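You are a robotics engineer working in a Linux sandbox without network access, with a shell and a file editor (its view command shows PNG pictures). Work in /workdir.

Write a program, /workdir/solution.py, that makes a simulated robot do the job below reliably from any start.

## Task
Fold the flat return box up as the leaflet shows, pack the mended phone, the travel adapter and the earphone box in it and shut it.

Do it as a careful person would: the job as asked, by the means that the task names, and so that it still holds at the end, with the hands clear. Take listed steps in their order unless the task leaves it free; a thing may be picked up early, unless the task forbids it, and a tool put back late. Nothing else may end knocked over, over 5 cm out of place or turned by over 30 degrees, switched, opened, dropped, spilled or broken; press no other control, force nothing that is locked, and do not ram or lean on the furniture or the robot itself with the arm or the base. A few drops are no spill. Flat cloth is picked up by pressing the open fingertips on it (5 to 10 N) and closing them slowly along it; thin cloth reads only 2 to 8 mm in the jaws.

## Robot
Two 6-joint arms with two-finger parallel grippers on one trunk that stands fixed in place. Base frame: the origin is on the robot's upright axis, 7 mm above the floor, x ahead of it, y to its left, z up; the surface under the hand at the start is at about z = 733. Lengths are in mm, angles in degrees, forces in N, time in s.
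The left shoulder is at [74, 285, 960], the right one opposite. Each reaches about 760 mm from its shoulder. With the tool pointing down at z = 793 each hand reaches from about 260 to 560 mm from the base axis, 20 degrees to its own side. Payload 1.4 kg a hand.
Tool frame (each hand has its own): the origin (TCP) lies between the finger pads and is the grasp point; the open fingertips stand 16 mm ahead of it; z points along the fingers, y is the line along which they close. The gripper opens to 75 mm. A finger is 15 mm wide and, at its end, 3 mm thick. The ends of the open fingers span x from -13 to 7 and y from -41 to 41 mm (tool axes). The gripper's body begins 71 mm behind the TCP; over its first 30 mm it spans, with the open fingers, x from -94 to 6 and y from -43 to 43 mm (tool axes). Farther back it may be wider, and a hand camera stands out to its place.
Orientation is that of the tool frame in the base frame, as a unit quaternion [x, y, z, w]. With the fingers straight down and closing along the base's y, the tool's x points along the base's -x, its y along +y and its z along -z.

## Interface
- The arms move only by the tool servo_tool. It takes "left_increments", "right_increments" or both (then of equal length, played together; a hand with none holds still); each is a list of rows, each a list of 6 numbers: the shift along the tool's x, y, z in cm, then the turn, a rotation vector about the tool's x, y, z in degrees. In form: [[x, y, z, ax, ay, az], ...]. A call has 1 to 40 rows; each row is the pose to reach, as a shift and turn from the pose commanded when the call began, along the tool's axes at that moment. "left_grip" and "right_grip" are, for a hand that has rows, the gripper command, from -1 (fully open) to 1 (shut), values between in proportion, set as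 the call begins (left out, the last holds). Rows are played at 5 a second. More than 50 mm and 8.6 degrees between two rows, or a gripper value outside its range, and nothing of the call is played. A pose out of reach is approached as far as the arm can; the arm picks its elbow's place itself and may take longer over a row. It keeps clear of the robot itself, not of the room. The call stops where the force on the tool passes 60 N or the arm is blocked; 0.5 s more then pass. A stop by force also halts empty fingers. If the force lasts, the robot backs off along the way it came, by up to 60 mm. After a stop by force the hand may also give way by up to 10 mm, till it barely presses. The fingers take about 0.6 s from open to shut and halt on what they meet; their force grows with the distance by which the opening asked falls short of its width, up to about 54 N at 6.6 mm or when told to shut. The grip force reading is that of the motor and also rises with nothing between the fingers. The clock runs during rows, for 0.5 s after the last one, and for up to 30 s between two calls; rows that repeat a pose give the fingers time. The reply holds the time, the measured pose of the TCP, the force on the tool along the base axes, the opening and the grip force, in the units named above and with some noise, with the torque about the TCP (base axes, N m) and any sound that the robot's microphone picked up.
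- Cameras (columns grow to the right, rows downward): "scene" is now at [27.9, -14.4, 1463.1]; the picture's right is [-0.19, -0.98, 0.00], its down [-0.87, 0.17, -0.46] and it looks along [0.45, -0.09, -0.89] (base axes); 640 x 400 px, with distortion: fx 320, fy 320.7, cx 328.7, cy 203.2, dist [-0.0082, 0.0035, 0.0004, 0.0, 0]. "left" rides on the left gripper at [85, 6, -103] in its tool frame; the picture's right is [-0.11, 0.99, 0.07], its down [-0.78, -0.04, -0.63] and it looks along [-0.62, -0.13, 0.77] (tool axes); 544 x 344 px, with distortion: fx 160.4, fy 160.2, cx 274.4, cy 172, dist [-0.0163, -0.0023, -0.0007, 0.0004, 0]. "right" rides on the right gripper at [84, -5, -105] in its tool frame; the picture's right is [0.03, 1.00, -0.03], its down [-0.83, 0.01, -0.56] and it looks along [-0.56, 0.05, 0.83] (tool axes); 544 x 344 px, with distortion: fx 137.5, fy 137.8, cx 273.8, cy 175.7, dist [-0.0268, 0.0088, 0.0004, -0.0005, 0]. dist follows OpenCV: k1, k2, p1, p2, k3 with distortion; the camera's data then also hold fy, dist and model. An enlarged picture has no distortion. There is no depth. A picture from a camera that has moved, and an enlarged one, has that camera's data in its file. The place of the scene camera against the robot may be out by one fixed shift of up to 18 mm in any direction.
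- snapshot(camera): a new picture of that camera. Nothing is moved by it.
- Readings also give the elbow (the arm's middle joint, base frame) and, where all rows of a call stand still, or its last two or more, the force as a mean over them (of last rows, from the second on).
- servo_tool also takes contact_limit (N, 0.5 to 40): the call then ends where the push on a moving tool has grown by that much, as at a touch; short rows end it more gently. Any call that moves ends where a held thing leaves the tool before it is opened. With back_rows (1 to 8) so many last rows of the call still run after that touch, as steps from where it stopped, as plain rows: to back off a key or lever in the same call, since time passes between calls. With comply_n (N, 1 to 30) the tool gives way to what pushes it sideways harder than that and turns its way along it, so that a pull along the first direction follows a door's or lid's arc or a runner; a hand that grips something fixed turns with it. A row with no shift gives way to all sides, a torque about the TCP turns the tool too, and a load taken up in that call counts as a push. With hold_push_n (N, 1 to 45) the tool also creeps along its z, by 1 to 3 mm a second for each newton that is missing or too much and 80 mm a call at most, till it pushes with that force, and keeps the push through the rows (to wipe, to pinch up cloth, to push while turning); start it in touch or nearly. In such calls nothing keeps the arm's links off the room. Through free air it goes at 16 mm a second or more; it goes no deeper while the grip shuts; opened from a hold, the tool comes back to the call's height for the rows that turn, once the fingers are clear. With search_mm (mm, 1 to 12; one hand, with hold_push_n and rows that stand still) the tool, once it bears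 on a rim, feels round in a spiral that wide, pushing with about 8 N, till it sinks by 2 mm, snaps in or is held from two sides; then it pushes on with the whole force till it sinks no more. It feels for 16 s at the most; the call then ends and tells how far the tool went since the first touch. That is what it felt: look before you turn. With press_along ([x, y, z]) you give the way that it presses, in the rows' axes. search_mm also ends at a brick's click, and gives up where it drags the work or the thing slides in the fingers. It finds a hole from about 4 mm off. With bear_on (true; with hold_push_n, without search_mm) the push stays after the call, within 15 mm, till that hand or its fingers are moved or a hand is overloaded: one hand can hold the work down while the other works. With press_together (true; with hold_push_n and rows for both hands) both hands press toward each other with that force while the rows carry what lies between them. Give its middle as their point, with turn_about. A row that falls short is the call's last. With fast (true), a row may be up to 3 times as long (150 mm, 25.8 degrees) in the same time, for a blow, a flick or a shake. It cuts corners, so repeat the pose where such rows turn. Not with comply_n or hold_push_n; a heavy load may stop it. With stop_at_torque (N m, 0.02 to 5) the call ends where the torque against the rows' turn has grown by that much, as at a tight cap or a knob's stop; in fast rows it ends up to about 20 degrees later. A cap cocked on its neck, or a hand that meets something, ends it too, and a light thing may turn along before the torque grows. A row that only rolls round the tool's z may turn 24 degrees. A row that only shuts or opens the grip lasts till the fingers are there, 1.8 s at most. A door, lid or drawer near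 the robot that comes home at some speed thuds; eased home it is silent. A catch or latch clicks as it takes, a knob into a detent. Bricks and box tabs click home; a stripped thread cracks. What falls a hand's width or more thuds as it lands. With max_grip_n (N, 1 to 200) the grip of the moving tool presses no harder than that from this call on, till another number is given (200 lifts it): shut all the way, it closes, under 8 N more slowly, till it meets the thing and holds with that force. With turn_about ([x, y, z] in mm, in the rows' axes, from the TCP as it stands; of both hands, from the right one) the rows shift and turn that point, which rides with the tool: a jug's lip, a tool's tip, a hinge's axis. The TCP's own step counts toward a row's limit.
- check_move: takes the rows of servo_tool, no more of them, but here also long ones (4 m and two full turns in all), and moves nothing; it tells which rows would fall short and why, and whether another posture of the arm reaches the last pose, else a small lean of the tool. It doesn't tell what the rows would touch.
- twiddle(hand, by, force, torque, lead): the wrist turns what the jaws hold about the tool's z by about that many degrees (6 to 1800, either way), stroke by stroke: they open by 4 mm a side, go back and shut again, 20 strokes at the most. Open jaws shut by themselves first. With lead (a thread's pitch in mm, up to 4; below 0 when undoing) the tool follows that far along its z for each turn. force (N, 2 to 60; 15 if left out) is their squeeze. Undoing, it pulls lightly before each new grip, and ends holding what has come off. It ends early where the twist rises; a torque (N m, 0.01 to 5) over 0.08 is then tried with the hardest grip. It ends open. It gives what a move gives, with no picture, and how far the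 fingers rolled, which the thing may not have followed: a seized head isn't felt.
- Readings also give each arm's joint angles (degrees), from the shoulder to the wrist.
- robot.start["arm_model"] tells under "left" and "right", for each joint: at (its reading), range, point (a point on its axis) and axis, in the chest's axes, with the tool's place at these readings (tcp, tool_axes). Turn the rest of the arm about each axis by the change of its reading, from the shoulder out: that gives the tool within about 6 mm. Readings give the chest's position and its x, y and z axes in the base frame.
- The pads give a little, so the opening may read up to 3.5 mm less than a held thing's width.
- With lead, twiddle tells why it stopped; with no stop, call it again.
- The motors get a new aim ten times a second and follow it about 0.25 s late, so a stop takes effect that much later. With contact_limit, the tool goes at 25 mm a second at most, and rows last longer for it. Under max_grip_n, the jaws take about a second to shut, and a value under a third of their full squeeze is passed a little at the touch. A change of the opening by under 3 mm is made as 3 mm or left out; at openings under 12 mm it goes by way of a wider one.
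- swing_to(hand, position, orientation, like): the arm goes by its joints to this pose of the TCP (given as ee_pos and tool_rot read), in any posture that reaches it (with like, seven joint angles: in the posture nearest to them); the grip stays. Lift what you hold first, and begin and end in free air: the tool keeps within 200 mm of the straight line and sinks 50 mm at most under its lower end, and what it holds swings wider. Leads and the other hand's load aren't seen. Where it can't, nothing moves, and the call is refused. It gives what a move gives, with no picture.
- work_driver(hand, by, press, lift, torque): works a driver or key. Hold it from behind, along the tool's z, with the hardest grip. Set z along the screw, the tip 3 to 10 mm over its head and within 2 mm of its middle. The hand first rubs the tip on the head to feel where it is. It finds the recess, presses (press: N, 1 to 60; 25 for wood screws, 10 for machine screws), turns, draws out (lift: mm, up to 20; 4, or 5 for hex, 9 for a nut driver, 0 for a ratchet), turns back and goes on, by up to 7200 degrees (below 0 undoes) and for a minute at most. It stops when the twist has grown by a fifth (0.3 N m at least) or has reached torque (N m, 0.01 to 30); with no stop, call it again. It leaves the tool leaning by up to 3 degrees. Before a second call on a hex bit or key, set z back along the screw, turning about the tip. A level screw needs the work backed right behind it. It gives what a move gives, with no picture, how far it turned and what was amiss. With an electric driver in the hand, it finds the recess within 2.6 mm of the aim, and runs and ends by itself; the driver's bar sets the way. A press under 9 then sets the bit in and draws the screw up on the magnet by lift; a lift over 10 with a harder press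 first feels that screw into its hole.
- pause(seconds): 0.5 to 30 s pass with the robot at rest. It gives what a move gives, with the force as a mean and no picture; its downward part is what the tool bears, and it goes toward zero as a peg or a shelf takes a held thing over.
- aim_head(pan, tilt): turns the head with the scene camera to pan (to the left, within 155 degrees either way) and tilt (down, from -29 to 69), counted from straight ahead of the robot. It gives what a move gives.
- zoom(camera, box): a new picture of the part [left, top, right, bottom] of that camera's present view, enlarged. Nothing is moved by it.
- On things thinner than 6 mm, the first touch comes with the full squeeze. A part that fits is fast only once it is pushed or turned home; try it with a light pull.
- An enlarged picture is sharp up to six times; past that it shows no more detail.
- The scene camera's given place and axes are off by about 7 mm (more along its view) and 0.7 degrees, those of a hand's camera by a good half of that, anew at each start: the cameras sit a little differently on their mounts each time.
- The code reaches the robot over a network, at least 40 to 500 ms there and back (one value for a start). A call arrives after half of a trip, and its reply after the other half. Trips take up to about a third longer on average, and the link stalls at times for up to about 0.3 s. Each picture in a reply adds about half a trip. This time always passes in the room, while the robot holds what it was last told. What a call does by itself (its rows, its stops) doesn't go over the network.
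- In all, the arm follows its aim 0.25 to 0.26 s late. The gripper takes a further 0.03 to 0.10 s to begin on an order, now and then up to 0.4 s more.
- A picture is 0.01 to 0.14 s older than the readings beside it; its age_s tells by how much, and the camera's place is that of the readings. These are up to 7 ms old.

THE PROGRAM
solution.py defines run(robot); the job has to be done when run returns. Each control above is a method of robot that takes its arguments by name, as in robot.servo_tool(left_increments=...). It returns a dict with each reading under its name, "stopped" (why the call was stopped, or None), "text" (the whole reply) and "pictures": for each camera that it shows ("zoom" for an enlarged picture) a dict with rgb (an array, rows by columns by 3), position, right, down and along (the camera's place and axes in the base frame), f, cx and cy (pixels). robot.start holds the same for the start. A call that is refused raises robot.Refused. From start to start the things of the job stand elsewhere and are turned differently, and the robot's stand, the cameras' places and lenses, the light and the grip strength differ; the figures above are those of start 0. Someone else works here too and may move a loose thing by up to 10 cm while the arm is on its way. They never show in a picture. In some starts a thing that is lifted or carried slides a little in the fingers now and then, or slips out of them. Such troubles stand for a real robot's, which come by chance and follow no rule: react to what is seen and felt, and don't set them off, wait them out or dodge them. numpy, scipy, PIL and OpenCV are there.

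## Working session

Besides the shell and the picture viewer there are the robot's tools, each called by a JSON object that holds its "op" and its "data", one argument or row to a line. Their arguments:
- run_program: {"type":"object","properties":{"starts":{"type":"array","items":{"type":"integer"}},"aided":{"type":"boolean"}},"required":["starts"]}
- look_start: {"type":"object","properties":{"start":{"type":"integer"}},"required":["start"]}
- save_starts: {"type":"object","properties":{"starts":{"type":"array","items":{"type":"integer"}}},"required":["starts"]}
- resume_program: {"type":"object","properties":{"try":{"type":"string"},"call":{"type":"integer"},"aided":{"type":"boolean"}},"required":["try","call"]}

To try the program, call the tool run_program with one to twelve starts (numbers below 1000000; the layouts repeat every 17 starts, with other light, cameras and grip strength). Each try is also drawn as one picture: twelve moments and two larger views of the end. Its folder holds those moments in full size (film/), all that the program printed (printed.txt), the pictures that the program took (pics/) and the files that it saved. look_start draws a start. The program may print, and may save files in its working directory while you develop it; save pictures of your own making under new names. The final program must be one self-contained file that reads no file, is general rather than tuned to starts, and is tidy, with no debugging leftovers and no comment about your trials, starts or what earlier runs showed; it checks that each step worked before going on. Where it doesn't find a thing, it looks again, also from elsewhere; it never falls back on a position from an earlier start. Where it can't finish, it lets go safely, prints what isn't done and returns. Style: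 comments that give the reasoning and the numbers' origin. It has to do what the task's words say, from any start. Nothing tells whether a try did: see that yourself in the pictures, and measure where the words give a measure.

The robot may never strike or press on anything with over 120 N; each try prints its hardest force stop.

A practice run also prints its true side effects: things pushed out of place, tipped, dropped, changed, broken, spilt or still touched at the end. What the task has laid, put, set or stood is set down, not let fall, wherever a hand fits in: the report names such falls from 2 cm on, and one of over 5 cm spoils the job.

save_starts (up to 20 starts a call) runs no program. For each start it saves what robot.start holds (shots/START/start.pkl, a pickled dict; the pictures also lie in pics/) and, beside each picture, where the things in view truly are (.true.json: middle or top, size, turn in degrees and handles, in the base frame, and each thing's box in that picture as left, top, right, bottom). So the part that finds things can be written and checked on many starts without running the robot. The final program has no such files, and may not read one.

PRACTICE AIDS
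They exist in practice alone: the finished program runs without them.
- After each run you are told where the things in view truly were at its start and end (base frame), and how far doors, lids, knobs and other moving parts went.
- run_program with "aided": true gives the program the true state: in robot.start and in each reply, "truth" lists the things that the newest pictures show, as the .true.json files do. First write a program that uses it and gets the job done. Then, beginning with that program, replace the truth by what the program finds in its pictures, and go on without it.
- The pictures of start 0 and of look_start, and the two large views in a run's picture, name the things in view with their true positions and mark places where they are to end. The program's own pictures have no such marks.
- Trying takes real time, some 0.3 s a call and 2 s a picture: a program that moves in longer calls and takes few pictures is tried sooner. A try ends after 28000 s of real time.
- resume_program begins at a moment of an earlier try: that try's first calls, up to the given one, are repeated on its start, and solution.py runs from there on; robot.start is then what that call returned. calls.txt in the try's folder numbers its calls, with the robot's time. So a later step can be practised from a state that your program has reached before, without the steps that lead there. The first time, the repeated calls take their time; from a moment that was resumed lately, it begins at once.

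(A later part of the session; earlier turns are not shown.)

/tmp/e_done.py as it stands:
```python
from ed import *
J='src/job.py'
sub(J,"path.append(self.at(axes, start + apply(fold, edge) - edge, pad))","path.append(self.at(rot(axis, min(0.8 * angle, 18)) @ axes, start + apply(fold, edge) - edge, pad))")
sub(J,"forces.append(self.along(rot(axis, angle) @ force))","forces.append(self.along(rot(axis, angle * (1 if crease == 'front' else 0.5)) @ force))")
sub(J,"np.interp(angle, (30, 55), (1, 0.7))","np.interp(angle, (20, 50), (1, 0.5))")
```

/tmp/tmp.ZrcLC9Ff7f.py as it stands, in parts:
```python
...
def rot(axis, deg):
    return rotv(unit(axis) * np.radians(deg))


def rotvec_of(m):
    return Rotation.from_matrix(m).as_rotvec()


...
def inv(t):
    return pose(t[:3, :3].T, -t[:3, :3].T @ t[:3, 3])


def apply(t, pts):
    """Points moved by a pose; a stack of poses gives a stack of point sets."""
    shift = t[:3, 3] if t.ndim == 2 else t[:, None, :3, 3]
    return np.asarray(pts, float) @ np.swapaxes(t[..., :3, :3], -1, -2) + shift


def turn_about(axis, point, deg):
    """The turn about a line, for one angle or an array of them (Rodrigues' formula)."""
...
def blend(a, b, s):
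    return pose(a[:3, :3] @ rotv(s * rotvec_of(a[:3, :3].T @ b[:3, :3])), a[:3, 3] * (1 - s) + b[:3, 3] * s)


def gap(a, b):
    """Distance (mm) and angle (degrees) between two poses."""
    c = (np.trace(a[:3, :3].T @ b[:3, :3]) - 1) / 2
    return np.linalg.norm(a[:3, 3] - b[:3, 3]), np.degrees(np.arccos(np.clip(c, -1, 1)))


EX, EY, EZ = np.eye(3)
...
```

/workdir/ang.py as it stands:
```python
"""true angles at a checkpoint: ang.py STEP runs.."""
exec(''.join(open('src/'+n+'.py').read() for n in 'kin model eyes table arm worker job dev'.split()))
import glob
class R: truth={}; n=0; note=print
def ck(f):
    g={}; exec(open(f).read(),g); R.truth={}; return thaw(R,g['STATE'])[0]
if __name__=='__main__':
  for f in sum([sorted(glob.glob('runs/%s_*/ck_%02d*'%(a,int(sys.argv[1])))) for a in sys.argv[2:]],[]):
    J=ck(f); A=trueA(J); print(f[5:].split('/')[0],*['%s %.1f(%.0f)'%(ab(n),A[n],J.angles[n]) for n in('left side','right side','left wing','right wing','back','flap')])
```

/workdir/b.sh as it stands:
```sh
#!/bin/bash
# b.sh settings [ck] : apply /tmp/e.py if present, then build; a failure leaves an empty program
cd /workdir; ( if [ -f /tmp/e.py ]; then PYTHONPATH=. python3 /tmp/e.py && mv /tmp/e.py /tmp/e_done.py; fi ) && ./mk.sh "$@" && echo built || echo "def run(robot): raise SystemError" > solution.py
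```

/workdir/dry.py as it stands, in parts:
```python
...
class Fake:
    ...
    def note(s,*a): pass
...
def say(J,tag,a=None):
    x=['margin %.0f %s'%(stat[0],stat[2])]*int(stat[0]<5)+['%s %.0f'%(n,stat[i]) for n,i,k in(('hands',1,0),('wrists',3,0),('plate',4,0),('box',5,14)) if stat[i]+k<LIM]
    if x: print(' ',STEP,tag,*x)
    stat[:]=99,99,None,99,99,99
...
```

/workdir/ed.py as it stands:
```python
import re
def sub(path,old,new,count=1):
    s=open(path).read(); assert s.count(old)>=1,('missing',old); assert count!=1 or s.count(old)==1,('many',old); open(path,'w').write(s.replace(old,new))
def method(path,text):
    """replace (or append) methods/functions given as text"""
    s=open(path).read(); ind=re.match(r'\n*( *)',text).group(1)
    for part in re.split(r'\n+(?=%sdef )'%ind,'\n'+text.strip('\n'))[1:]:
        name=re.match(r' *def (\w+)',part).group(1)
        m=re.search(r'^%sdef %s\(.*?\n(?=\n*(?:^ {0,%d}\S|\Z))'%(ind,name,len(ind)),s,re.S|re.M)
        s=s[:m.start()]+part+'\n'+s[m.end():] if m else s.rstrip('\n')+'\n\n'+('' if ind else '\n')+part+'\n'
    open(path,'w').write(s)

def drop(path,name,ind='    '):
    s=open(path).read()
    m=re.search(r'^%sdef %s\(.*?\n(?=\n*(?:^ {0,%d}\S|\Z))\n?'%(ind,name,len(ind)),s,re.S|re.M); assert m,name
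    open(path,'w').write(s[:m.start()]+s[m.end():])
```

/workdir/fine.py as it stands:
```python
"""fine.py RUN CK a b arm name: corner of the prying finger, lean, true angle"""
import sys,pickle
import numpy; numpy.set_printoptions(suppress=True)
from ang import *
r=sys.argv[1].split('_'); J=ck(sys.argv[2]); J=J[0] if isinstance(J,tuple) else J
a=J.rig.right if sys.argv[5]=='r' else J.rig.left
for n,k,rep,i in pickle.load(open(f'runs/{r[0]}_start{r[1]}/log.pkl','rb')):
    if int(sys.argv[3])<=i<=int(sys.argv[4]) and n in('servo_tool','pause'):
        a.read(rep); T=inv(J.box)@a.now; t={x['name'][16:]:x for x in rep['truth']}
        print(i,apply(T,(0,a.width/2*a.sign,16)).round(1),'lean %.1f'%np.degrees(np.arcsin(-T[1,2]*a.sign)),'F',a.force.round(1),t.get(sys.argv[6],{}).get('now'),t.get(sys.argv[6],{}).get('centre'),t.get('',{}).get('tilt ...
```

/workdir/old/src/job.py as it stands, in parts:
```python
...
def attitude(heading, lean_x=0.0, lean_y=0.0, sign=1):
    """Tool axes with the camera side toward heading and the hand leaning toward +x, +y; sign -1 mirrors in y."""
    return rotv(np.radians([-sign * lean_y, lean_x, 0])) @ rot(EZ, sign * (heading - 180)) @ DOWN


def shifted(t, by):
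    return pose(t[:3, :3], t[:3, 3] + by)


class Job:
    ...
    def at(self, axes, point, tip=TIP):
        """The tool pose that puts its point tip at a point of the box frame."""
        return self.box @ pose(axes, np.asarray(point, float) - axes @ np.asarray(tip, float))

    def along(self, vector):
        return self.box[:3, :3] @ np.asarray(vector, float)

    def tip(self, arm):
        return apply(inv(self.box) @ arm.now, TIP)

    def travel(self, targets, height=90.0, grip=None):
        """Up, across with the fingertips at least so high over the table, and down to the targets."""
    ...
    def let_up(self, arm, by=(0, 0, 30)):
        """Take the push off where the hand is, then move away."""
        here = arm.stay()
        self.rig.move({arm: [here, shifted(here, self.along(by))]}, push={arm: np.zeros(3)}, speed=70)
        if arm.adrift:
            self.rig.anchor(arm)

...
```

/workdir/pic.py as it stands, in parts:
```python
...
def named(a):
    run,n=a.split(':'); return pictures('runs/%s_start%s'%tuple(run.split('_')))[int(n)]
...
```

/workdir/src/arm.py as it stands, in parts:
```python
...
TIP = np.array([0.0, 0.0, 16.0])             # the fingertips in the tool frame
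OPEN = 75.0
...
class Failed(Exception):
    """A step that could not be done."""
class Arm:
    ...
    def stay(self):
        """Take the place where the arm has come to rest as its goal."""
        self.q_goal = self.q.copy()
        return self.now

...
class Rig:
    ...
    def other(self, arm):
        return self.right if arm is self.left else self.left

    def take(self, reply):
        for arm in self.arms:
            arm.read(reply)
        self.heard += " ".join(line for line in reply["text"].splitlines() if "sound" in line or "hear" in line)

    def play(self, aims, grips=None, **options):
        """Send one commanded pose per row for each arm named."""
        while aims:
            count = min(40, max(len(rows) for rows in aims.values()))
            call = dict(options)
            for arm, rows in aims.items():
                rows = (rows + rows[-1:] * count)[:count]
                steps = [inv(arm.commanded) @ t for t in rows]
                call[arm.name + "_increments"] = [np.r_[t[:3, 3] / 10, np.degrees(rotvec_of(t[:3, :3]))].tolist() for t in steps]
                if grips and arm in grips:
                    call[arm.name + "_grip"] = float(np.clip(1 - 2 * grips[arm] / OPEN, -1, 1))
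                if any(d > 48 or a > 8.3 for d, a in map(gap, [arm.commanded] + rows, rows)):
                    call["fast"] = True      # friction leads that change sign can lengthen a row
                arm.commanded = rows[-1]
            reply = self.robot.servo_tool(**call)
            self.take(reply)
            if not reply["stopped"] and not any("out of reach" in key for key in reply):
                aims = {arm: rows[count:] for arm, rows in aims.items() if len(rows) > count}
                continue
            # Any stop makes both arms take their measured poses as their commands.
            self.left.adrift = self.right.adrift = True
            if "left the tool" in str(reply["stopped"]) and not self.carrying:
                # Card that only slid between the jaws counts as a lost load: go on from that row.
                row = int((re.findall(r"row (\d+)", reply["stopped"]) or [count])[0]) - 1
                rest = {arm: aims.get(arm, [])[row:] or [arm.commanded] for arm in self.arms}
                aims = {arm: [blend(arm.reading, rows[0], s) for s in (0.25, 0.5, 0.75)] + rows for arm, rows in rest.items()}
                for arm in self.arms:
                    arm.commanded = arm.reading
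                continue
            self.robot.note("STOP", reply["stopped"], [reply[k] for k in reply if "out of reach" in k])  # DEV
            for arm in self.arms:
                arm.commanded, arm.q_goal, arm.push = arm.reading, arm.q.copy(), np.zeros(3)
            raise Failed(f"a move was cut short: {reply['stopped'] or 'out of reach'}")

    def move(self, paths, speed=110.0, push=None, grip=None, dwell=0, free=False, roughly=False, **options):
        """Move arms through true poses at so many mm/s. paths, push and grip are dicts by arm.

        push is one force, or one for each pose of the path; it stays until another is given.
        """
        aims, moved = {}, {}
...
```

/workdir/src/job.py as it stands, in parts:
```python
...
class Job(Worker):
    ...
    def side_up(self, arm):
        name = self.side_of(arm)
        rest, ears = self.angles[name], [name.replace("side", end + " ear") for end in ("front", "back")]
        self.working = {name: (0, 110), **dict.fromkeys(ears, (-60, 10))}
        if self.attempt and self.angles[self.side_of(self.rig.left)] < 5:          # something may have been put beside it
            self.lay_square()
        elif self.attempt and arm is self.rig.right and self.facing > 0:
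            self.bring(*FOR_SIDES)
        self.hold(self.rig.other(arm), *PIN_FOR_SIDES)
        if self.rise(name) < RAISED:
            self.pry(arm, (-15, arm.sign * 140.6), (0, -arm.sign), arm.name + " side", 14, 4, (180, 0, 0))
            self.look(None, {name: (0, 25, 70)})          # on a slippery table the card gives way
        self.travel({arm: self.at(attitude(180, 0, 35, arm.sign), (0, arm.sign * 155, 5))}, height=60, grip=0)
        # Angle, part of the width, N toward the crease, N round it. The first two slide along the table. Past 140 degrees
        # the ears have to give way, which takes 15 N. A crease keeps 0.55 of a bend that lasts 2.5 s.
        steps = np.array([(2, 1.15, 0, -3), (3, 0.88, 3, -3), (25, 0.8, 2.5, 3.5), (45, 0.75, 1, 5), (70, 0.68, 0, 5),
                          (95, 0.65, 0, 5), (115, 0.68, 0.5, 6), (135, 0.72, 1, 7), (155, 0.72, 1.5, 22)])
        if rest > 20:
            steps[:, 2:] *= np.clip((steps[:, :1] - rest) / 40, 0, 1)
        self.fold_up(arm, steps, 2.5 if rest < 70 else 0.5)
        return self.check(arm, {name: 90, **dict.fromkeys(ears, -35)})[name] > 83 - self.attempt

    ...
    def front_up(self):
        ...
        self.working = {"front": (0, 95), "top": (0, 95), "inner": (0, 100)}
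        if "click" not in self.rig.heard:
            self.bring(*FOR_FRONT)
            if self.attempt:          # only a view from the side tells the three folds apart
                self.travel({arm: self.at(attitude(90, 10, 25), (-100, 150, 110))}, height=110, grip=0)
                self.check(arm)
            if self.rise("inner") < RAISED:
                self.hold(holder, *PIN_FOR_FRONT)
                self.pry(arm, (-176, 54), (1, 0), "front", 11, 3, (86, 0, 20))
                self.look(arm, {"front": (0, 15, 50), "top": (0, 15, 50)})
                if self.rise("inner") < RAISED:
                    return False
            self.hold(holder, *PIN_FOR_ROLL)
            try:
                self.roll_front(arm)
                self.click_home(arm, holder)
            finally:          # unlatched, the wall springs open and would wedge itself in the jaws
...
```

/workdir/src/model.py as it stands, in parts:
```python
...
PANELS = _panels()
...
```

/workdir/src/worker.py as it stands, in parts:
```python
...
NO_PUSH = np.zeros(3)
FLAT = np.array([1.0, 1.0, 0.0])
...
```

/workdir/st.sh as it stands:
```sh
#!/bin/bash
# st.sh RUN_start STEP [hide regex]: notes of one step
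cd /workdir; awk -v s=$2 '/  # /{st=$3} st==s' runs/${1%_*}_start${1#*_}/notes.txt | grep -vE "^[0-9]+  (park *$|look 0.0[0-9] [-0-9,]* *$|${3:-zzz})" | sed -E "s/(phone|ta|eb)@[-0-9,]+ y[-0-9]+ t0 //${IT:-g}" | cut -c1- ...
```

```bash
cd /workdir && ./st.sh 126_87 2 fine | cut -c1-110 | sed -n 5,9p; python3 fine.py 126_87 runs/121_start87/ck_02_98.txt 108 120 r "right side" | cut -c1-90
```

```text
110  lift r -15,-117,6 F 0,-15,-1 w29 rs=5 
119  lift r -9,-48,40 F 0,0,-1 w28 
121  let go r -10,-56,59 F 2,1,-1 w28 
122  look 0.03 -1,0,0 rs 20/12
124  up r -1,-56,17 F 0,-7,20 rs=148 rfe=-31 rbe=-31 
108 [ -15.9 -134.1   -0.4] lean 12.6 F [ -1.2 -15.3  -0.5] 0.1 [436.0, -164.0, 739.0] 0
109 [ -15.7 -133.7    1.2] lean 11.9 F [ -0.7 -15.8  -1.2] 1.9 [436.0, -164.0, 739.0] 0
110 [ -15.6 -133.6    3.5] lean 8.8 F [  0.  -14.9  -1.4] 4.8 [436.0, -163.0, 741.0] 0
111 [ -15.4 -132.9    7.4] lean 6.4 F [ -1.6 -16.4   0. ] 10.2 [436.0, -163.0, 743.0] 0
112 [ -14.5 -130.7   13.8] lean 2.6 F [ -1.8 -15.5   0.9] 18.0 [437.0, -161.0, 746.0] 0
113 [ -13.9 -127.2   21.6] lean -0.9 F [ -1. -15.   3.] 28.3 [437.0, -159.0, 750.0] 0
114 [ -7.3 -53.6  28.8] lean 7.6 F [-3.1  0.1  0.7] 11.6 [437.0, -162.0, 743.0] 0
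115 [ -6.2 -52.   30.2] lean 8.2 F [-0.8 -0.4 -1.4] 11.6 [437.0, -162.0, 743.0] 0
116 [ -9.1 -55.1  31.2] lean 7.4 F [-0.4  0.1 -0.8] 11.6 [437.0, -162.0, 743.0] 0
117 [ -9.  -58.2  33.1] lean 6.3 F [-0.6  0.  -1.4] 11.6 [437.0, -162.0, 743.0] 0
118 [-10.3 -61.8  34.8] lean 5.3 F [-0.3  0.2 -2. ] 11.6 [437.0, -162.0, 743.0] 0
119 [ -8.9 -64.   38.8] lean 4.3 F [-0.1  0.2 -0.7] 11.6 [437.0, -162.0, 743.0] 0
120 [ -7.2 -55.6  41.9] lean 5.4 F [-0.3  0.9 -0.3] 11.6 [437.0, -162.0, 743.0] 0
```

```bash
cd /workdir && cat > /tmp/e.py <<'EOF'
from ed import *
J='src/job.py'
method(J,'''
    def pry(self, arm, edge, inward, crease, push, lift, turn, height):
        """Raise a flat panel's edge so high: the outer finger's pad presses against it and takes it up by friction.

        The hand leans back until the other finger hovers over the card. It then turns with the panel, since the tip
        rides over the edge once it stands 30 degrees askew on it. Opened any wider, it would meet the holding hand.
        """
        rig, holder, push = self.rig, self.rig.other(arm), push + self.attempt % 3
        edge, inward = np.array([*edge, 0.0]), np.array([*inward, 0.0])
        axes = rot(np.cross(inward, EZ), 11) @ attitude(*turn, arm.sign)
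        pad = TIP - (0, 14 * np.sign(axes[:, 1] @ inward), 0)

        def from_pin():          # on a slippery table the card gives way, and the holder with it
            return apply(inv(self.frame) @ arm.now, pad) - self.tip(holder) * FLAT
        pin, brace = holder.push, self.along(-0.5 * push * inward)
        self.travel({arm: self.at(axes, edge - 9 * inward + 25 * EZ, pad)}, height=65, grip=28)
        rig.move({arm: self.at(axes, edge - 9 * inward - 2 * EZ, pad)}, speed=40, dwell=1)
        rig.move({arm: shifted(arm.stay(), self.along(6 * inward - EZ))}, push={arm: self.along(7 * inward - 6 * EZ)}, dwell=1)
        self.say("open", arm)  # DEV
        if from_pin()[2] > 8:
            raise Failed("something lies beside the card")
        rig.move({arm: shifted(arm.stay(), self.along(inward)), holder: holder.goal},
                 push={arm: self.along(push * inward - 5 * EZ), holder: pin + brace}, dwell=1)
        self.say("bear", arm)  # DEV
        bite, (_, point, axis, _) = from_pin(), PANELS[crease]
        if (bite + self.tip(holder) - edge) @ inward > 18:
            raise Failed("the finger has slipped over the card's edge")
        for angle in (1, *range(5, 50, 4)):
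            fold = turn_about(axis, (*point, 0), angle)
            place = self.at(rot(axis, min(angle, 18)) @ axes, bite + self.tip(holder) * FLAT + apply(fold, edge) - edge, pad)
            # The push turns less than the path: it would hold down a short panel that lags behind.
            fade = np.interp(angle, (6, 22, 50), (1, 0.8, 0.45))
            force = rot(axis, 0.65 * angle) @ (fade * push * inward + lift * min(1.0, angle / 13) * EZ)
            rig.move({arm: place, holder: holder.goal}, push={arm: self.along(force), holder: pin + fade * brace}, speed=40)
            self.say("lift", arm)  # DEV
            way = from_pin() - bite
            if way[2] > height or way @ inward > 10 + 0.6 * way[2]:          # done, or slipped off
                break
        rig.take(self.robot.pause(seconds=2))
        rig.move({arm: arm.stay(), holder: holder.goal}, push={arm: NO_PUSH, holder: pin})
        self.let_up(arm, -14 * inward + 20 * EZ)
        self.say("let go", arm)  # DEV
''')
sub(J,'14, 4, (180, 0, 0))','14, 4, (180, 0, 0), 23)')
sub(J,'(86, 0, 20))','(86, 0, 20), 66)')
A='src/arm.py'
method(A,'''
    def play(self, aims, grips=None, **options):
        """Send one commanded pose per row for each arm named."""
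        while aims:
            for arm, rows in aims.items():
                if arm.adrift:          # its command may lie far from the first row
                    n = int(gap(arm.commanded, rows[0])[0] / 15) + 1
                    aims[arm] = [blend(arm.commanded, rows[0], k / n) for k in range(1, n)] + rows
            count = min(40, max(len(rows) for rows in aims.values()))
            call, tracks = dict(options), {arm: [arm.commanded] + (rows + rows[-1:] * count)[:count] for arm, rows in aims.items()}
            for arm, track in tracks.items():
                steps = [inv(track[0]) @ t for t in track[1:]]
                call[arm.name + "_increments"] = [np.r_[t[:3, 3] / 10, np.degrees(rotvec_of(t[:3, :3]))].tolist() for t in steps]
                if grips and arm in grips:
                    call[arm.name + "_grip"] = float(np.clip(1 - 2 * grips[arm] / OPEN, -1, 1))
                if any(d > 48 or a > 8.3 for d, a in map(gap, track, track[1:])):
                    call["fast"] = True      # friction leads that change sign can lengthen a row
            reply = self.robot.servo_tool(**call)
            self.take(reply)
            short = " ".join(f"{key}: {reply[key]}" for key in reply if "out of reach" in key)
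            trouble = reply["stopped"] or short
            row = int((re.findall(r"row (\\d+)", trouble) or [count])[0])
            for arm, track in tracks.items():          # a row that falls short is the call's last
                arm.commanded = track[row - (arm.name + " hand" in short)]
            if not trouble:
                aims = {arm: rows[count:] for arm, rows in aims.items() if len(rows) > count}
                continue
            aims = {arm: aims.get(arm, [])[row - 1:] or [arm.commanded] for arm in self.arms}
            for arm in self.arms:
                arm.adrift = True
                if reply["stopped"]:          # any stop makes both arms take their measured poses as their commands
                    arm.commanded = arm.reading
            # Card that only slid between the jaws counts as a lost load: go on from that row.
            if self.carrying or "left the tool" not in trouble:
                self.robot.note("STOP", trouble)  # DEV
                for arm in self.arms:
                    arm.q_goal, arm.push = arm.q.copy(), np.zeros(3)
                raise Failed("a move was cut short: " + trouble)
''')
EOF
./b.sh "TRIES=2;LAST=7" runs/121_start87/ck_02_98.txt; python3 dry.py "[1,2,7]" 0 2 10 2>&1 | tail -12 | cut -c1-120; grep -h "STOP" runs/*/notes.txt | sed 's/^[0-9]* //; s/[0-9]\+/N/g' | cut -c1-110 | sort | uniq -c
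```

```text
built
  2 lift wrists 15
  7 lift wrists 13
  7 lift wrists 5
  7 lift wrists 4
  7 lift wrists 4
  7 lift wrists 3
  7 lift wrists 4
  7 lift wrists 2
  7 lift wrists 3
  7 lift wrists 6
  7 lift wrists 10
  7 lift wrists 11
     15 STOP None ["row N (row N: the arm would meet the robot's body; short by N.N mm and N.N degrees)"]
      1 STOP None ['row N (row N: joint N at its end (N is at the shoulder); short by N.N mm and N.N degrees)']
     43 STOP None ['row N (row N: the arm would meet the other arm; short by N.N mm and N.N degrees)']
      1 STOP stopped in row N (left hand): the arm was blocked (hand on something outside); the commanded pose is now 
      2 STOP stopped in row N (left hand): the arm was blocked (hand on the other arm); the commanded pose is now the 
      2 STOP stopped in row N (left hand): the arm was blocked; the commanded pose is now the measured one []
      1 STOP stopped in row N (left hand): the held thing left the tool; the commanded pose is now the measured one []
      3 STOP stopped in row N (right hand): the arm was blocked (hand on something outside); the commanded pose is now
      4 STOP stopped in row N (right hand): the force on the tool passed its limit at N N (the readings are from after
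      1 STOP stopped in row N (right hand): the held thing left the tool; the commanded pose is now the measured one [
      9 [N] STOP None ["row N (row N: the arm would meet the robot's body; short by N.N mm and N.N degrees)"]
     23 [N] STOP None ['row N (row N: the arm would meet the other arm; short by N.N mm and N.N degrees)']
      1 [N] STOP stopped in row N (left hand): the force on the tool passed its limit at N N (the readings are from af
      3 [N] STOP stopped in row N (left hand): the held thing left the tool; the commanded pose is now the measured on
      1 [N] STOP stopped in row N (right hand): the force on the tool changed by as much as was asked; the commanded p
```

{"op": "resume_program", "data": {
  "try": "runs/121_start87",
  "call": 98,
  "aided": true
}}

```text
start 87: the program ran to its end; ended at 610 s after 165 calls; force stops 0; side effects: none; picture: runs/127_start87/film.png
truly, at the start (base frame, mm): flat return box middle [473.0, -197.0, 738.0], turned -112.0 degrees; mended phone middle [441.0, 160.0, 746.0], turned -11.0 degrees; flat return box inside top [474.0, -197.0, 740.0], turned -112.0 degrees; travel adapter middle [414.0, -424.0, 747.0], turned -8.0 degrees; earphone box middle [538.0, -420.0, 748.0], turned 22.0 degrees; flat return box inner wall middle [332.0, -141.0, 738.0], turned to -0.0 degrees (shut 90.0, open 0.0); flat return box left front ear middle [424.0, -53.0, 738.0], turned to -0.0 degrees (shut 90.0, open 0.0); flat return box wall top middle [357.0, -151.0, 738.0], turned to -0.0 degrees (shut 90.0, open 0.0); flat return box right front ear middle [339.0, -269.0, 738.0], turned to -0.0 degrees (shut 90.0, open 0.0); flat return box front wall middle [383.0, -161.0, 738.0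], turned to -0.0 degrees (shut 90.0, open 0.0); flat return box right side middle [430.0, -305.0, 738.0], turned to 0.0 degrees (shut 90.0, open 0.0); flat return box right back ear middle [519.0, -340.0, 738.0], turned to 0.0 degrees (shut 90.0, open 0.0); flat return box left side middle [515.0, -89.0, 738.0], turned to 0.0 degrees (shut 90.0, open 0.0); blue charging lead middle [446.0, 239.0, 739.0]; flat return box back wall middle [562.0, -232.0, 738.0], turned to -0.0 degrees (shut 90.0, open 0.0); flat return box right lid wing middle [611.0, -365.0, 738.0], turned to 0.0 degrees (shut 90.0, open 0.0)
truly, at the end (base frame, mm): flat return box middle [553.0, -152.0, 739.0], turned -92.0 degrees; mended phone middle [441.0, 160.0, 746.0], turned -11.0 degrees; flat return box inside top [554.0, -152.0, 740.0], turned -92.0 degrees; travel adapter middle [414.0, -424.0, 747.0], turned -8.0 degrees; earphone box middle [538.0, -420.0, 748.0], turned 22.0 degrees; green charging lead middle [457.0, 358.0, 739.0]; blue charging lead middle [446.0, 239.0, 739.0]; flat return box inner wall middle [427.0, -148.0, 794.0], turned to 1.5 degrees (shut 90.0, open 0.0); flat return box right front ear middle [481.0, -214.0, 765.0], turned to 87.6 degrees (shut 90.0, open 0.0); wide green plug middle [540.0, 412.0, 741.0], turned -91.0 degrees; flat return box wall top middle [439.0, -148.0, 769.0], turned to 27.7 degrees (shut 90.0, open 0.0); wide blue plug middle [531.0, 247.0, 741.0], turned -127.0 degrees; flat return box front wall middle [461.0, -149.0, 752.0], turned to 34.4 degrees (shut 90.0, open 0.0); narrow green plug middle [576.0, 321.0, 741.0], turned -111.0 degrees; flat return box right side middle [550.0, -245.0, 763.0], turned to 85.0 degrees (shut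 90.0, open 0.0); narrow blue plug middle [561.0, 218.0, 741.0], turned -92.0 degrees
truly, parts that move: flat return box inner wall turns from 90 (shut) to 0 (open) degrees: -0 at the start, -2 to 14.8 on the way, 1.5 at the end; flat return box left front ear turns from 90 (shut) to 0 (open) degrees: -0 at the start, -38.6 to 150.6 on the way, 76.9 at the end; flat return box wall top turns from 90 (shut) to 0 (open) degrees: -0 at the start, -0 to 54.5 on the way, 27.7 at the end; flat return box right front ear turns from 90 (shut) to 0 (open) degrees: -0 at the start, -76.5 to 150.7 on the way, 87.6 at the end; flat return box front wall turns from 90 (shut) to 0 (open) degrees: -0 at the start, -0 to 70.4 on the way, 34.4 at the end; flat return box right side turns from 90 (shut) to 0 (open) degrees: 0 at the start, 0 to 160.3 on the way, 85 at the end; flat return box right back ear turns from 90 (shut) to 0 (open) degrees: 0 at the start, -76.5 to 150.8 on the way, 87.7 at the end; flat return box left side turns from 90 (shut) to 0 (open) degrees: 0 at the start, 0 to 92 on the way, 76.3 at the end
```

```bash
cd /workdir && ./st.sh 127_87 2 | cut -c1-100; ./st.sh 127_87 7 "roll|squeeze" | cut -c1-100
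```

```text
98  # 2 side_up 431,-29,0
102  hold l -31,30,-6 F 0,3,28 
106  open r -16,-122,1 F -3,-6,7 w28 
107  bear r -16,-119,1 F -1,-13,6 w29 
108  lift r -16,-118,3 F -2,-14,-1 w29 
109  lift r -16,-117,6 F -2,-15,0 w29 rs=6 
110  lift r -16,-117,9 F -2,-15,1 w29 rs=11 
111  lift r -15,-116,13 F -3,-15,0 w29 rs=17 
112  lift r -15,-114,16 F -1,-14,1 w29 rs=22 
113  lift r -15,-112,21 F -2,-13,2 w29 rs=29 
116  let go r -15,-120,40 F 1,1,-1 w28 rs=11 
117  look 0.04 -1,0,0 rs 15/11
119  up r -1,-56,17 F -1,-8,20 rs=148 rfe=-31 rbe=-31 
120  folded r -1,-53,11 F -1,-5,15 rs=160 rfe=-76 rbe=-76 
121  free r 0,-148,36 F 0,0,-1 rs=90 rfe=-40 rbe=-40 
123  look 0.02 -1,-1,0 rs 89/90 rfe -41/-40 rbe -39/-40
158  # 7 front_up 431,-28,0
160  park ls=90 
164  pinch r -2,-90,28 F -1,0,1 w2 
165  brought r -4,-91,29 F 1,0,1 w3 rs=88 BOX -4,0,0 
169  park BOX -4,0,0 
170  look 0.01 0,0,0 ls 90/89 rs 89/88
173  hold r -31,37,-6 F 1,-5,29 
177  open l -163,59,3 F -8,0,7 w28 
178  bear l -161,59,4 F -11,1,5 w29 
179  lift l -151,69,6 F -10,2,-2 w29 BOX 4,2,-4 
180  lift l -145,72,14 F -12,4,1 w29 front=4 top=3 inner=3 BOX 8,2,-5 
181  lift l -140,74,20 F -12,3,1 w29 top=6 inner=6 BOX 11,2,-5 
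182  lift l -136,74,29 F -12,4,2 w29 front=6 top=10 inner=10 BOX 11,2,-5 
183  lift l -133,73,35 F -11,5,3 w29 top=13 inner=12 BOX 11,2,-5 
184  lift l -130,73,41 F -10,3,2 w29 front=10 BOX 11,2,-5 
185  lift l -125,72,50 F -10,3,3 w28 top=20 inner=14 BOX 11,2,-5 
186  lift l -113,68,58 F -4,2,1 w28 front=15 top=35 BOX 11,2,-5 
187  lift l -96,64,64 F -5,2,0 w28 top=52 BOX 11,2,-5 
190  let go l -116,66,84 F 2,0,0 w28 front=6 top=27 inner=0 BOX 11,2,-5 
192  look 0.08 0,-1,0 front 6/6 top 28/27
196  hold r 18,-38,-7 F 2,-5,29 
199  front up l -88,54,89 F -3,1,0 front=56 top=44 inner=6 
214 AT front_up:1254 click_home:1769
219  park front=27 top=28 BOX 7,6,-1 
220 LOOK! 0.11 -2,1,0 front 27/27 top 19/28 inner 20/1
221 AGAIN front_up the front wall has not closed between the jaws
225  pinch r 1,-91,34 F 0,-1,-1 w13 
226  brought r 1,-91,32 F 2,1,6 w2 rs=85 BOX 3,4,-1 
230  park BOX 3,4,-1 
231  look 0.01 -2,0,0 ls 79/79 rs 86/85
234 LOOK! 0.01 -1,0,1 front 27/27 top 9/27 inner 26/1
237  hold r 23,-37,-5 F 0,-6,30 
240  front up l -89,55,88 F -2,1,0 front=60 top=38 inner=4 
255 AT front_up:1254 click_home:1769
260  park front=34 top=28 BOX 19,9,0 
261 LOOK! 0.01 -2,1,0 front 38/34 top 78/28 inner 90/2
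262 AGAIN front_up the front wall has not closed between the jaws
262 GAVE UP 7 rolling the front wall over
263  end 
```

```bash
cd /workdir && cat > /tmp/e.py <<'EOF'
from ed import *
J='src/job.py'
sub(J,'''        self.travel({arm: self.at(axes, edge - 9 * inward + 25 * EZ, pad)}, height=65, grip=28)
        rig.move({arm: self.at(axes, edge - 9 * inward - 2 * EZ, pad)}, speed=40, dwell=1)
        rig.move({arm: shifted(arm.stay(), self.along(6 * inward - EZ))}, push={arm: self.along(7 * inward - 6 * EZ)}, dwell=1)
''','''        self.travel({arm: self.at(axes, edge - 2 * inward + 25 * EZ, pad)}, height=65, grip=42)
        rig.move({arm: self.at(axes, edge - 2 * inward - EZ, pad)}, speed=40, dwell=1)
        rig.move({arm: shifted(arm.stay(), self.along(2 * inward - 2 * EZ))}, push={arm: self.along(5 * inward - 6 * EZ)})
        rig.move({arm: arm.goal}, grip={arm: 28}, dwell=3)          # this brings the tip to the edge even if it sticks on the table
''')
sub(J,'"front", 11, 3,','"front", 7.5, 2.5,')
sub(J,"rot(axis, 0.65 * angle)","rot(axis, 0.72 * angle)")
EOF
./b.sh "TRIES=2;LAST=7" runs/127_start87/ck_07_158.txt
```

```text
built
```

{"op": "resume_program", "data": {
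  "try": "runs/127_start87",
  "call": 158,
  "aided": true
}}

```text
start 87: the program ran to its end; ended at 515 s after 67 calls; force stops 0; side effects: none; picture: runs/128_start87/film.png
truly, at the start (base frame, mm): flat return box middle [473.0, -197.0, 738.0], turned -112.0 degrees; mended phone middle [441.0, 160.0, 746.0], turned -11.0 degrees; flat return box inside top [474.0, -197.0, 740.0], turned -112.0 degrees; travel adapter middle [414.0, -424.0, 747.0], turned -8.0 degrees; earphone box middle [538.0, -420.0, 748.0], turned 22.0 degrees; flat return box inner wall middle [332.0, -141.0, 738.0], turned to -0.0 degrees (shut 90.0, open 0.0); flat return box left front ear middle [424.0, -53.0, 738.0], turned to -0.0 degrees (shut 90.0, open 0.0); flat return box wall top middle [357.0, -151.0, 738.0], turned to -0.0 degrees (shut 90.0, open 0.0); flat return box right front ear middle [339.0, -269.0, 738.0], turned to -0.0 degrees (shut 90.0, open 0.0); flat return box front wall middle [383.0, -161.0, 738.0], turned to -0.0 degrees (shut 90.0, open 0.0); flat return box right side middle [430.0, -305.0, 738.0], turned to 0.0 degrees (shut 90.0, open 0.0); flat return box right back ear middle [519.0, -340.0, 738.0], turned to 0.0 degrees (shut 90.0, open 0.0); flat return box left side middle [515.0, -89.0, 738.0], turned to 0.0 degrees (shut 90.0, open 0.0); blue charging lead middle [446.0, 239.0, 739.0]; flat return box back wall middle [562.0, -232.0, 738.0], turned to -0.0 degrees (shut 90.0, open 0.0); flat return box right lid wing middle [611.0, -365.0, 738.0], turned to 0.0 degrees (shut 90.0, open 0.0)
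truly, at the end (base frame, mm): flat return box middle [539.0, -8.0, 739.0], turned -92.0 degrees; mended phone middle [441.0, 160.0, 746.0], turned -11.0 degrees; flat return box inside top [541.0, -8.0, 740.0], turned -92.0 degrees; travel adapter middle [414.0, -424.0, 747.0], turned -8.0 degrees; earphone box middle [538.0, -420.0, 748.0], turned 22.0 degrees; green charging lead middle [457.0, 358.0, 739.0]; blue charging lead middle [446.0, 239.0, 739.0]; wide green plug middle [540.0, 412.0, 741.0], turned -91.0 degrees; wide blue plug middle [531.0, 247.0, 741.0], turned -127.0 degrees; narrow green plug middle [576.0, 321.0, 741.0], turned -111.0 degrees; narrow blue plug middle [561.0, 218.0, 741.0], turned -92.0 degrees; flat return box left front ear middle [473.0, 57.0, 763.0], turned to 89.6 degrees (shut 90.0, open 0.0); flat return box right front ear middle [469.0, -68.0, 763.0], turned to 89.6 degrees (shut 90.0, open 0.0); flat return box left side middle [542.0, 83.0, 763.0], turned to 90.2 degrees (shut 90.0, open 0.0); flat return box right side middle [536.0, -99.0, 763.0], turned to 90.2 degrees (shut 90.0, open 0.0); flat return box wall top middle [471.0, -6.0, 787.0], turned to 90.8 degrees (shut 90.0, open 0.0)
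truly, parts that move: flat return box inner wall turns from 90 (shut) to 0 (open) degrees: -0 at the start, -0.2 to 107 on the way, 88.4 at the end; flat return box left front ear turns from 90 (shut) to 0 (open) degrees: -0 at the start, -38.6 to 150.6 on the way, 89.6 at the end; flat return box wall top turns from 90 (shut) to 0 (open) degrees: -0 at the start, -0.4 to 97.7 on the way, 90.8 at the end; flat return box right front ear turns from 90 (shut) to 0 (open) degrees: -0 at the start, -76.5 to 150.7 on the way, 89.6 at the end; flat return box front wall turns from 90 (shut) to 0 (open) degrees: -0 at the start, -0 to 90.5 on the way, 89.4 at the end; flat return box right side turns from 90 (shut) to 0 (open) degrees: 0 at the start, 0 to 160.3 on the way, 90.2 at the end; flat return box right back ear turns from 90 (shut) to 0 (open) degrees: 0 at the start, -76.5 to 150.8 on the way, 88 at the end; flat return box left side turns from 90 (shut) to 0 (open) degrees: 0 at the start, 0 to 92 on the way, 90.2 at the end
```

```bash
cd /workdir && ./st.sh 128_87 7 | cut -c1-100; grep -E "^(19[6-9]|20[0-9]) " runs/127_start87/notes.txt | cut -c1-90
```

```text
158  # 7 front_up 431,-28,0
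160  park ls=90 
164  pinch r -3,-90,28 F -1,-1,2 w2 
167  brought r -5,-92,27 F -3,-1,2 w2 rs=88 BOX -6,0,0 
171  park BOX -6,0,0 
172  look 0.01 1,0,0 ls 90/89 rs 88/88
175  hold r -31,37,-6 F 1,-4,29 BOX -1,3,-1 
180  open l -163,60,3 F -7,2,9 w28 
181  bear l -162,60,3 F -9,0,6 w29 
182  lift l -160,61,5 F -5,-1,0 w29 
183  lift l -157,64,13 F -9,2,1 w29 front=4 top=3 inner=2 
184  lift l -155,64,19 F -10,2,0 w29 top=5 inner=4 
185  lift l -153,64,27 F -8,2,1 w29 front=8 top=8 inner=7 
186  lift l -150,64,33 F -9,1,2 w29 front=10 top=10 
187  lift l -147,64,41 F -7,2,1 w29 front=13 top=12 inner=11 
188  lift l -143,64,47 F -7,2,0 w29 front=16 
189  lift l -139,63,56 F -7,1,0 w29 front=21 
190  lift l -138,64,57 F -5,1,0 w29 
191  lift l -131,64,66 F -6,3,1 w28 front=29 
194  let go l -150,65,85 F 2,0,-1 w28 front=10 top=-0 inner=-0 
196  look 0.09 0,0,1 front 9/10 top 2/-0
200  hold r 21,-37,-11 F 0,-4,33 
203  front up l -97,62,84 F -4,1,0 front=57 top=15 inner=8 BOX 10,5,-4 
204  roll l -98,61,83 F -4,2,0 w30 front=67 BOX 10,5,-4 
205  roll l -96,59,83 F -4,2,0 w64 front=78 BOX 10,5,-4 
206  roll l -68,56,81 F -4,0,0 w64 front=90 top=19 inner=11 lfe=90 rfe=90 BOX 11,5,-4 
207  roll l -53,56,69 F -3,0,3 w64 top=40 inner=14 BOX 11,5,-4 
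208  roll l -44,55,49 F 0,0,4 w61 top=71 BOX 11,5,-4 
209  roll l -43,55,37 F -1,0,3 w50 top=92 BOX 11,5,-4 
210  roll l -40,56,33 F -2,0,6 w43 front=88 top=98 inner=16 rs=90 BOX 11,5,-4 
211  roll l -46,56,25 F -2,1,7 w30 inner=40 BOX 11,6,-4 
212  roll l -49,60,3 F -1,-1,16 w26 inner=62 BOX 11,6,-4 
213  squeeze l -70,65,6 F -5,3,-1 w9 front=90 top=75 inner=106 BOX 0,21,1 
217  press r -67,-54,39 F 1,2,33 BOX 6,20,0 
218  loose l -64,66,6 F -2,0,0 w16 top=91 inner=88 BOX 6,20,0 heard: click, click
219  pressed r -66,-55,60 F -1,0,-1 BOX 5,19,0 
221  off l -64,65,112 F 0,0,-1 w70 BOX 5,19,0 
223  park BOX 5,19,0 
224  look 0.01 -1,0,0 ls 90/90 rs 91/90 front 92/89 top 92/91 inner 91/88
225  end 
196  hold r 18,-38,-7 F 2,-5,29 
197  look 0.01 -1,0,0
199  front up l -88,54,89 F -3,1,0 front=56 top=44 inner=6 
200  roll l -90,53,90 F -3,0,0 w30 front=49 top=38 inner=4 
201  roll l -89,54,91 F -3,0,0 w64 front=41 top=34 
202  roll l -66,55,83 F -4,0,0 w64 front=54 top=41 
203  roll l -75,61,50 F -5,0,0 w64 front=45 top=31 inner=2 BOX 3,2,-1 
204  roll l -75,65,27 F -3,1,0 w61 top=34 BOX 3,2,-1 
205  roll l -76,65,19 F -4,0,1 w50 front=48 BOX 3,2,-1 
206  roll l -76,65,9 F -5,1,1 w44 front=50 BOX 3,2,-1 
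207  roll l -79,65,8 F -5,1,5 w34 front=53 BOX 5,4,0 
208  roll l -81,66,5 F -5,1,21 w34 inner=-2 BOX 5,4,0 
209  squeeze l -80,64,10 F -6,2,2 w34 front=55 inner=0 ls=84 lfe=84 BOX 5,4,0 
```

```bash
cd /workdir && cat b.sh mk.sh su.sh st.sh && wc src/*.py && ./b.sh "" && tail -5 solution.py
```

```text
#!/bin/bash
# b.sh settings [ck] : apply /tmp/e.py if present, then build; a failure leaves an empty program
cd /workdir; ( if [ -f /tmp/e.py ]; then PYTHONPATH=. python3 /tmp/e.py && mv /tmp/e.py /tmp/e_done.py; fi ) && ./mk.sh "$@" && echo built || echo "def run(robot): raise SystemError" > solution.py
#!/bin/bash
# mk.sh "python settings" [checkpoint]
cd /workdir
(cd src; cat kin.py model.py eyes.py table.py arm.py worker.py job.py dev.py; cd ..; echo "$1"; [ -n "$2" ] && cat $2) > /workdir/solution.py
python3 -m py_compile /workdir/solution.py
#!/bin/bash
# su.sh [run number] : trouble lines only
cd /workdir; n=${1:-$(ls runs|tail -1|cut -c1-3)}
for d in runs/${n}_*; do echo "== ${d#runs/}"; awk '/  # /{st=$3} /AGAIN|STOP|GAVE|DONE|EXC|ANCHOR/{print "["st"] "$0}' $d/notes.txt | cut -c1-150; done
#!/bin/bash
# st.sh RUN_start STEP [hide regex]: notes of one step
cd /workdir; awk -v s=$2 '/  # /{st=$3} st==s' runs/${1%_*}_start${1#*_}/notes.txt | grep -vE "^[0-9]+  (park *$|look 0.0[0-9] [-0-9,]* *$|${3:-zzz})" | sed -E "s/(phone|ta|eb)@[-0-9,]+ y[-0-9]+ t0 //${IT:-g}" | cut -c1-150
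   302   2039  15933 src/arm.py
    77    368   5426 src/dev.py
   313   2299  17499 src/eyes.py
   712   5388  42750 src/job.py
   129    558   4121 src/kin.py
    89    677   4749 src/model.py
    50    429   3349 src/table.py
   293   2062  16883 src/worker.py
  1965  13820 110710 total
built
    try: main(R)
    except Exception:
        e=sys.exc_info(); R.note('EXC %r '%e[1]+' '.join(f.name+':%d'%f.lineno for f in traceback.extract_tb(e[2])))
    R.save()
```

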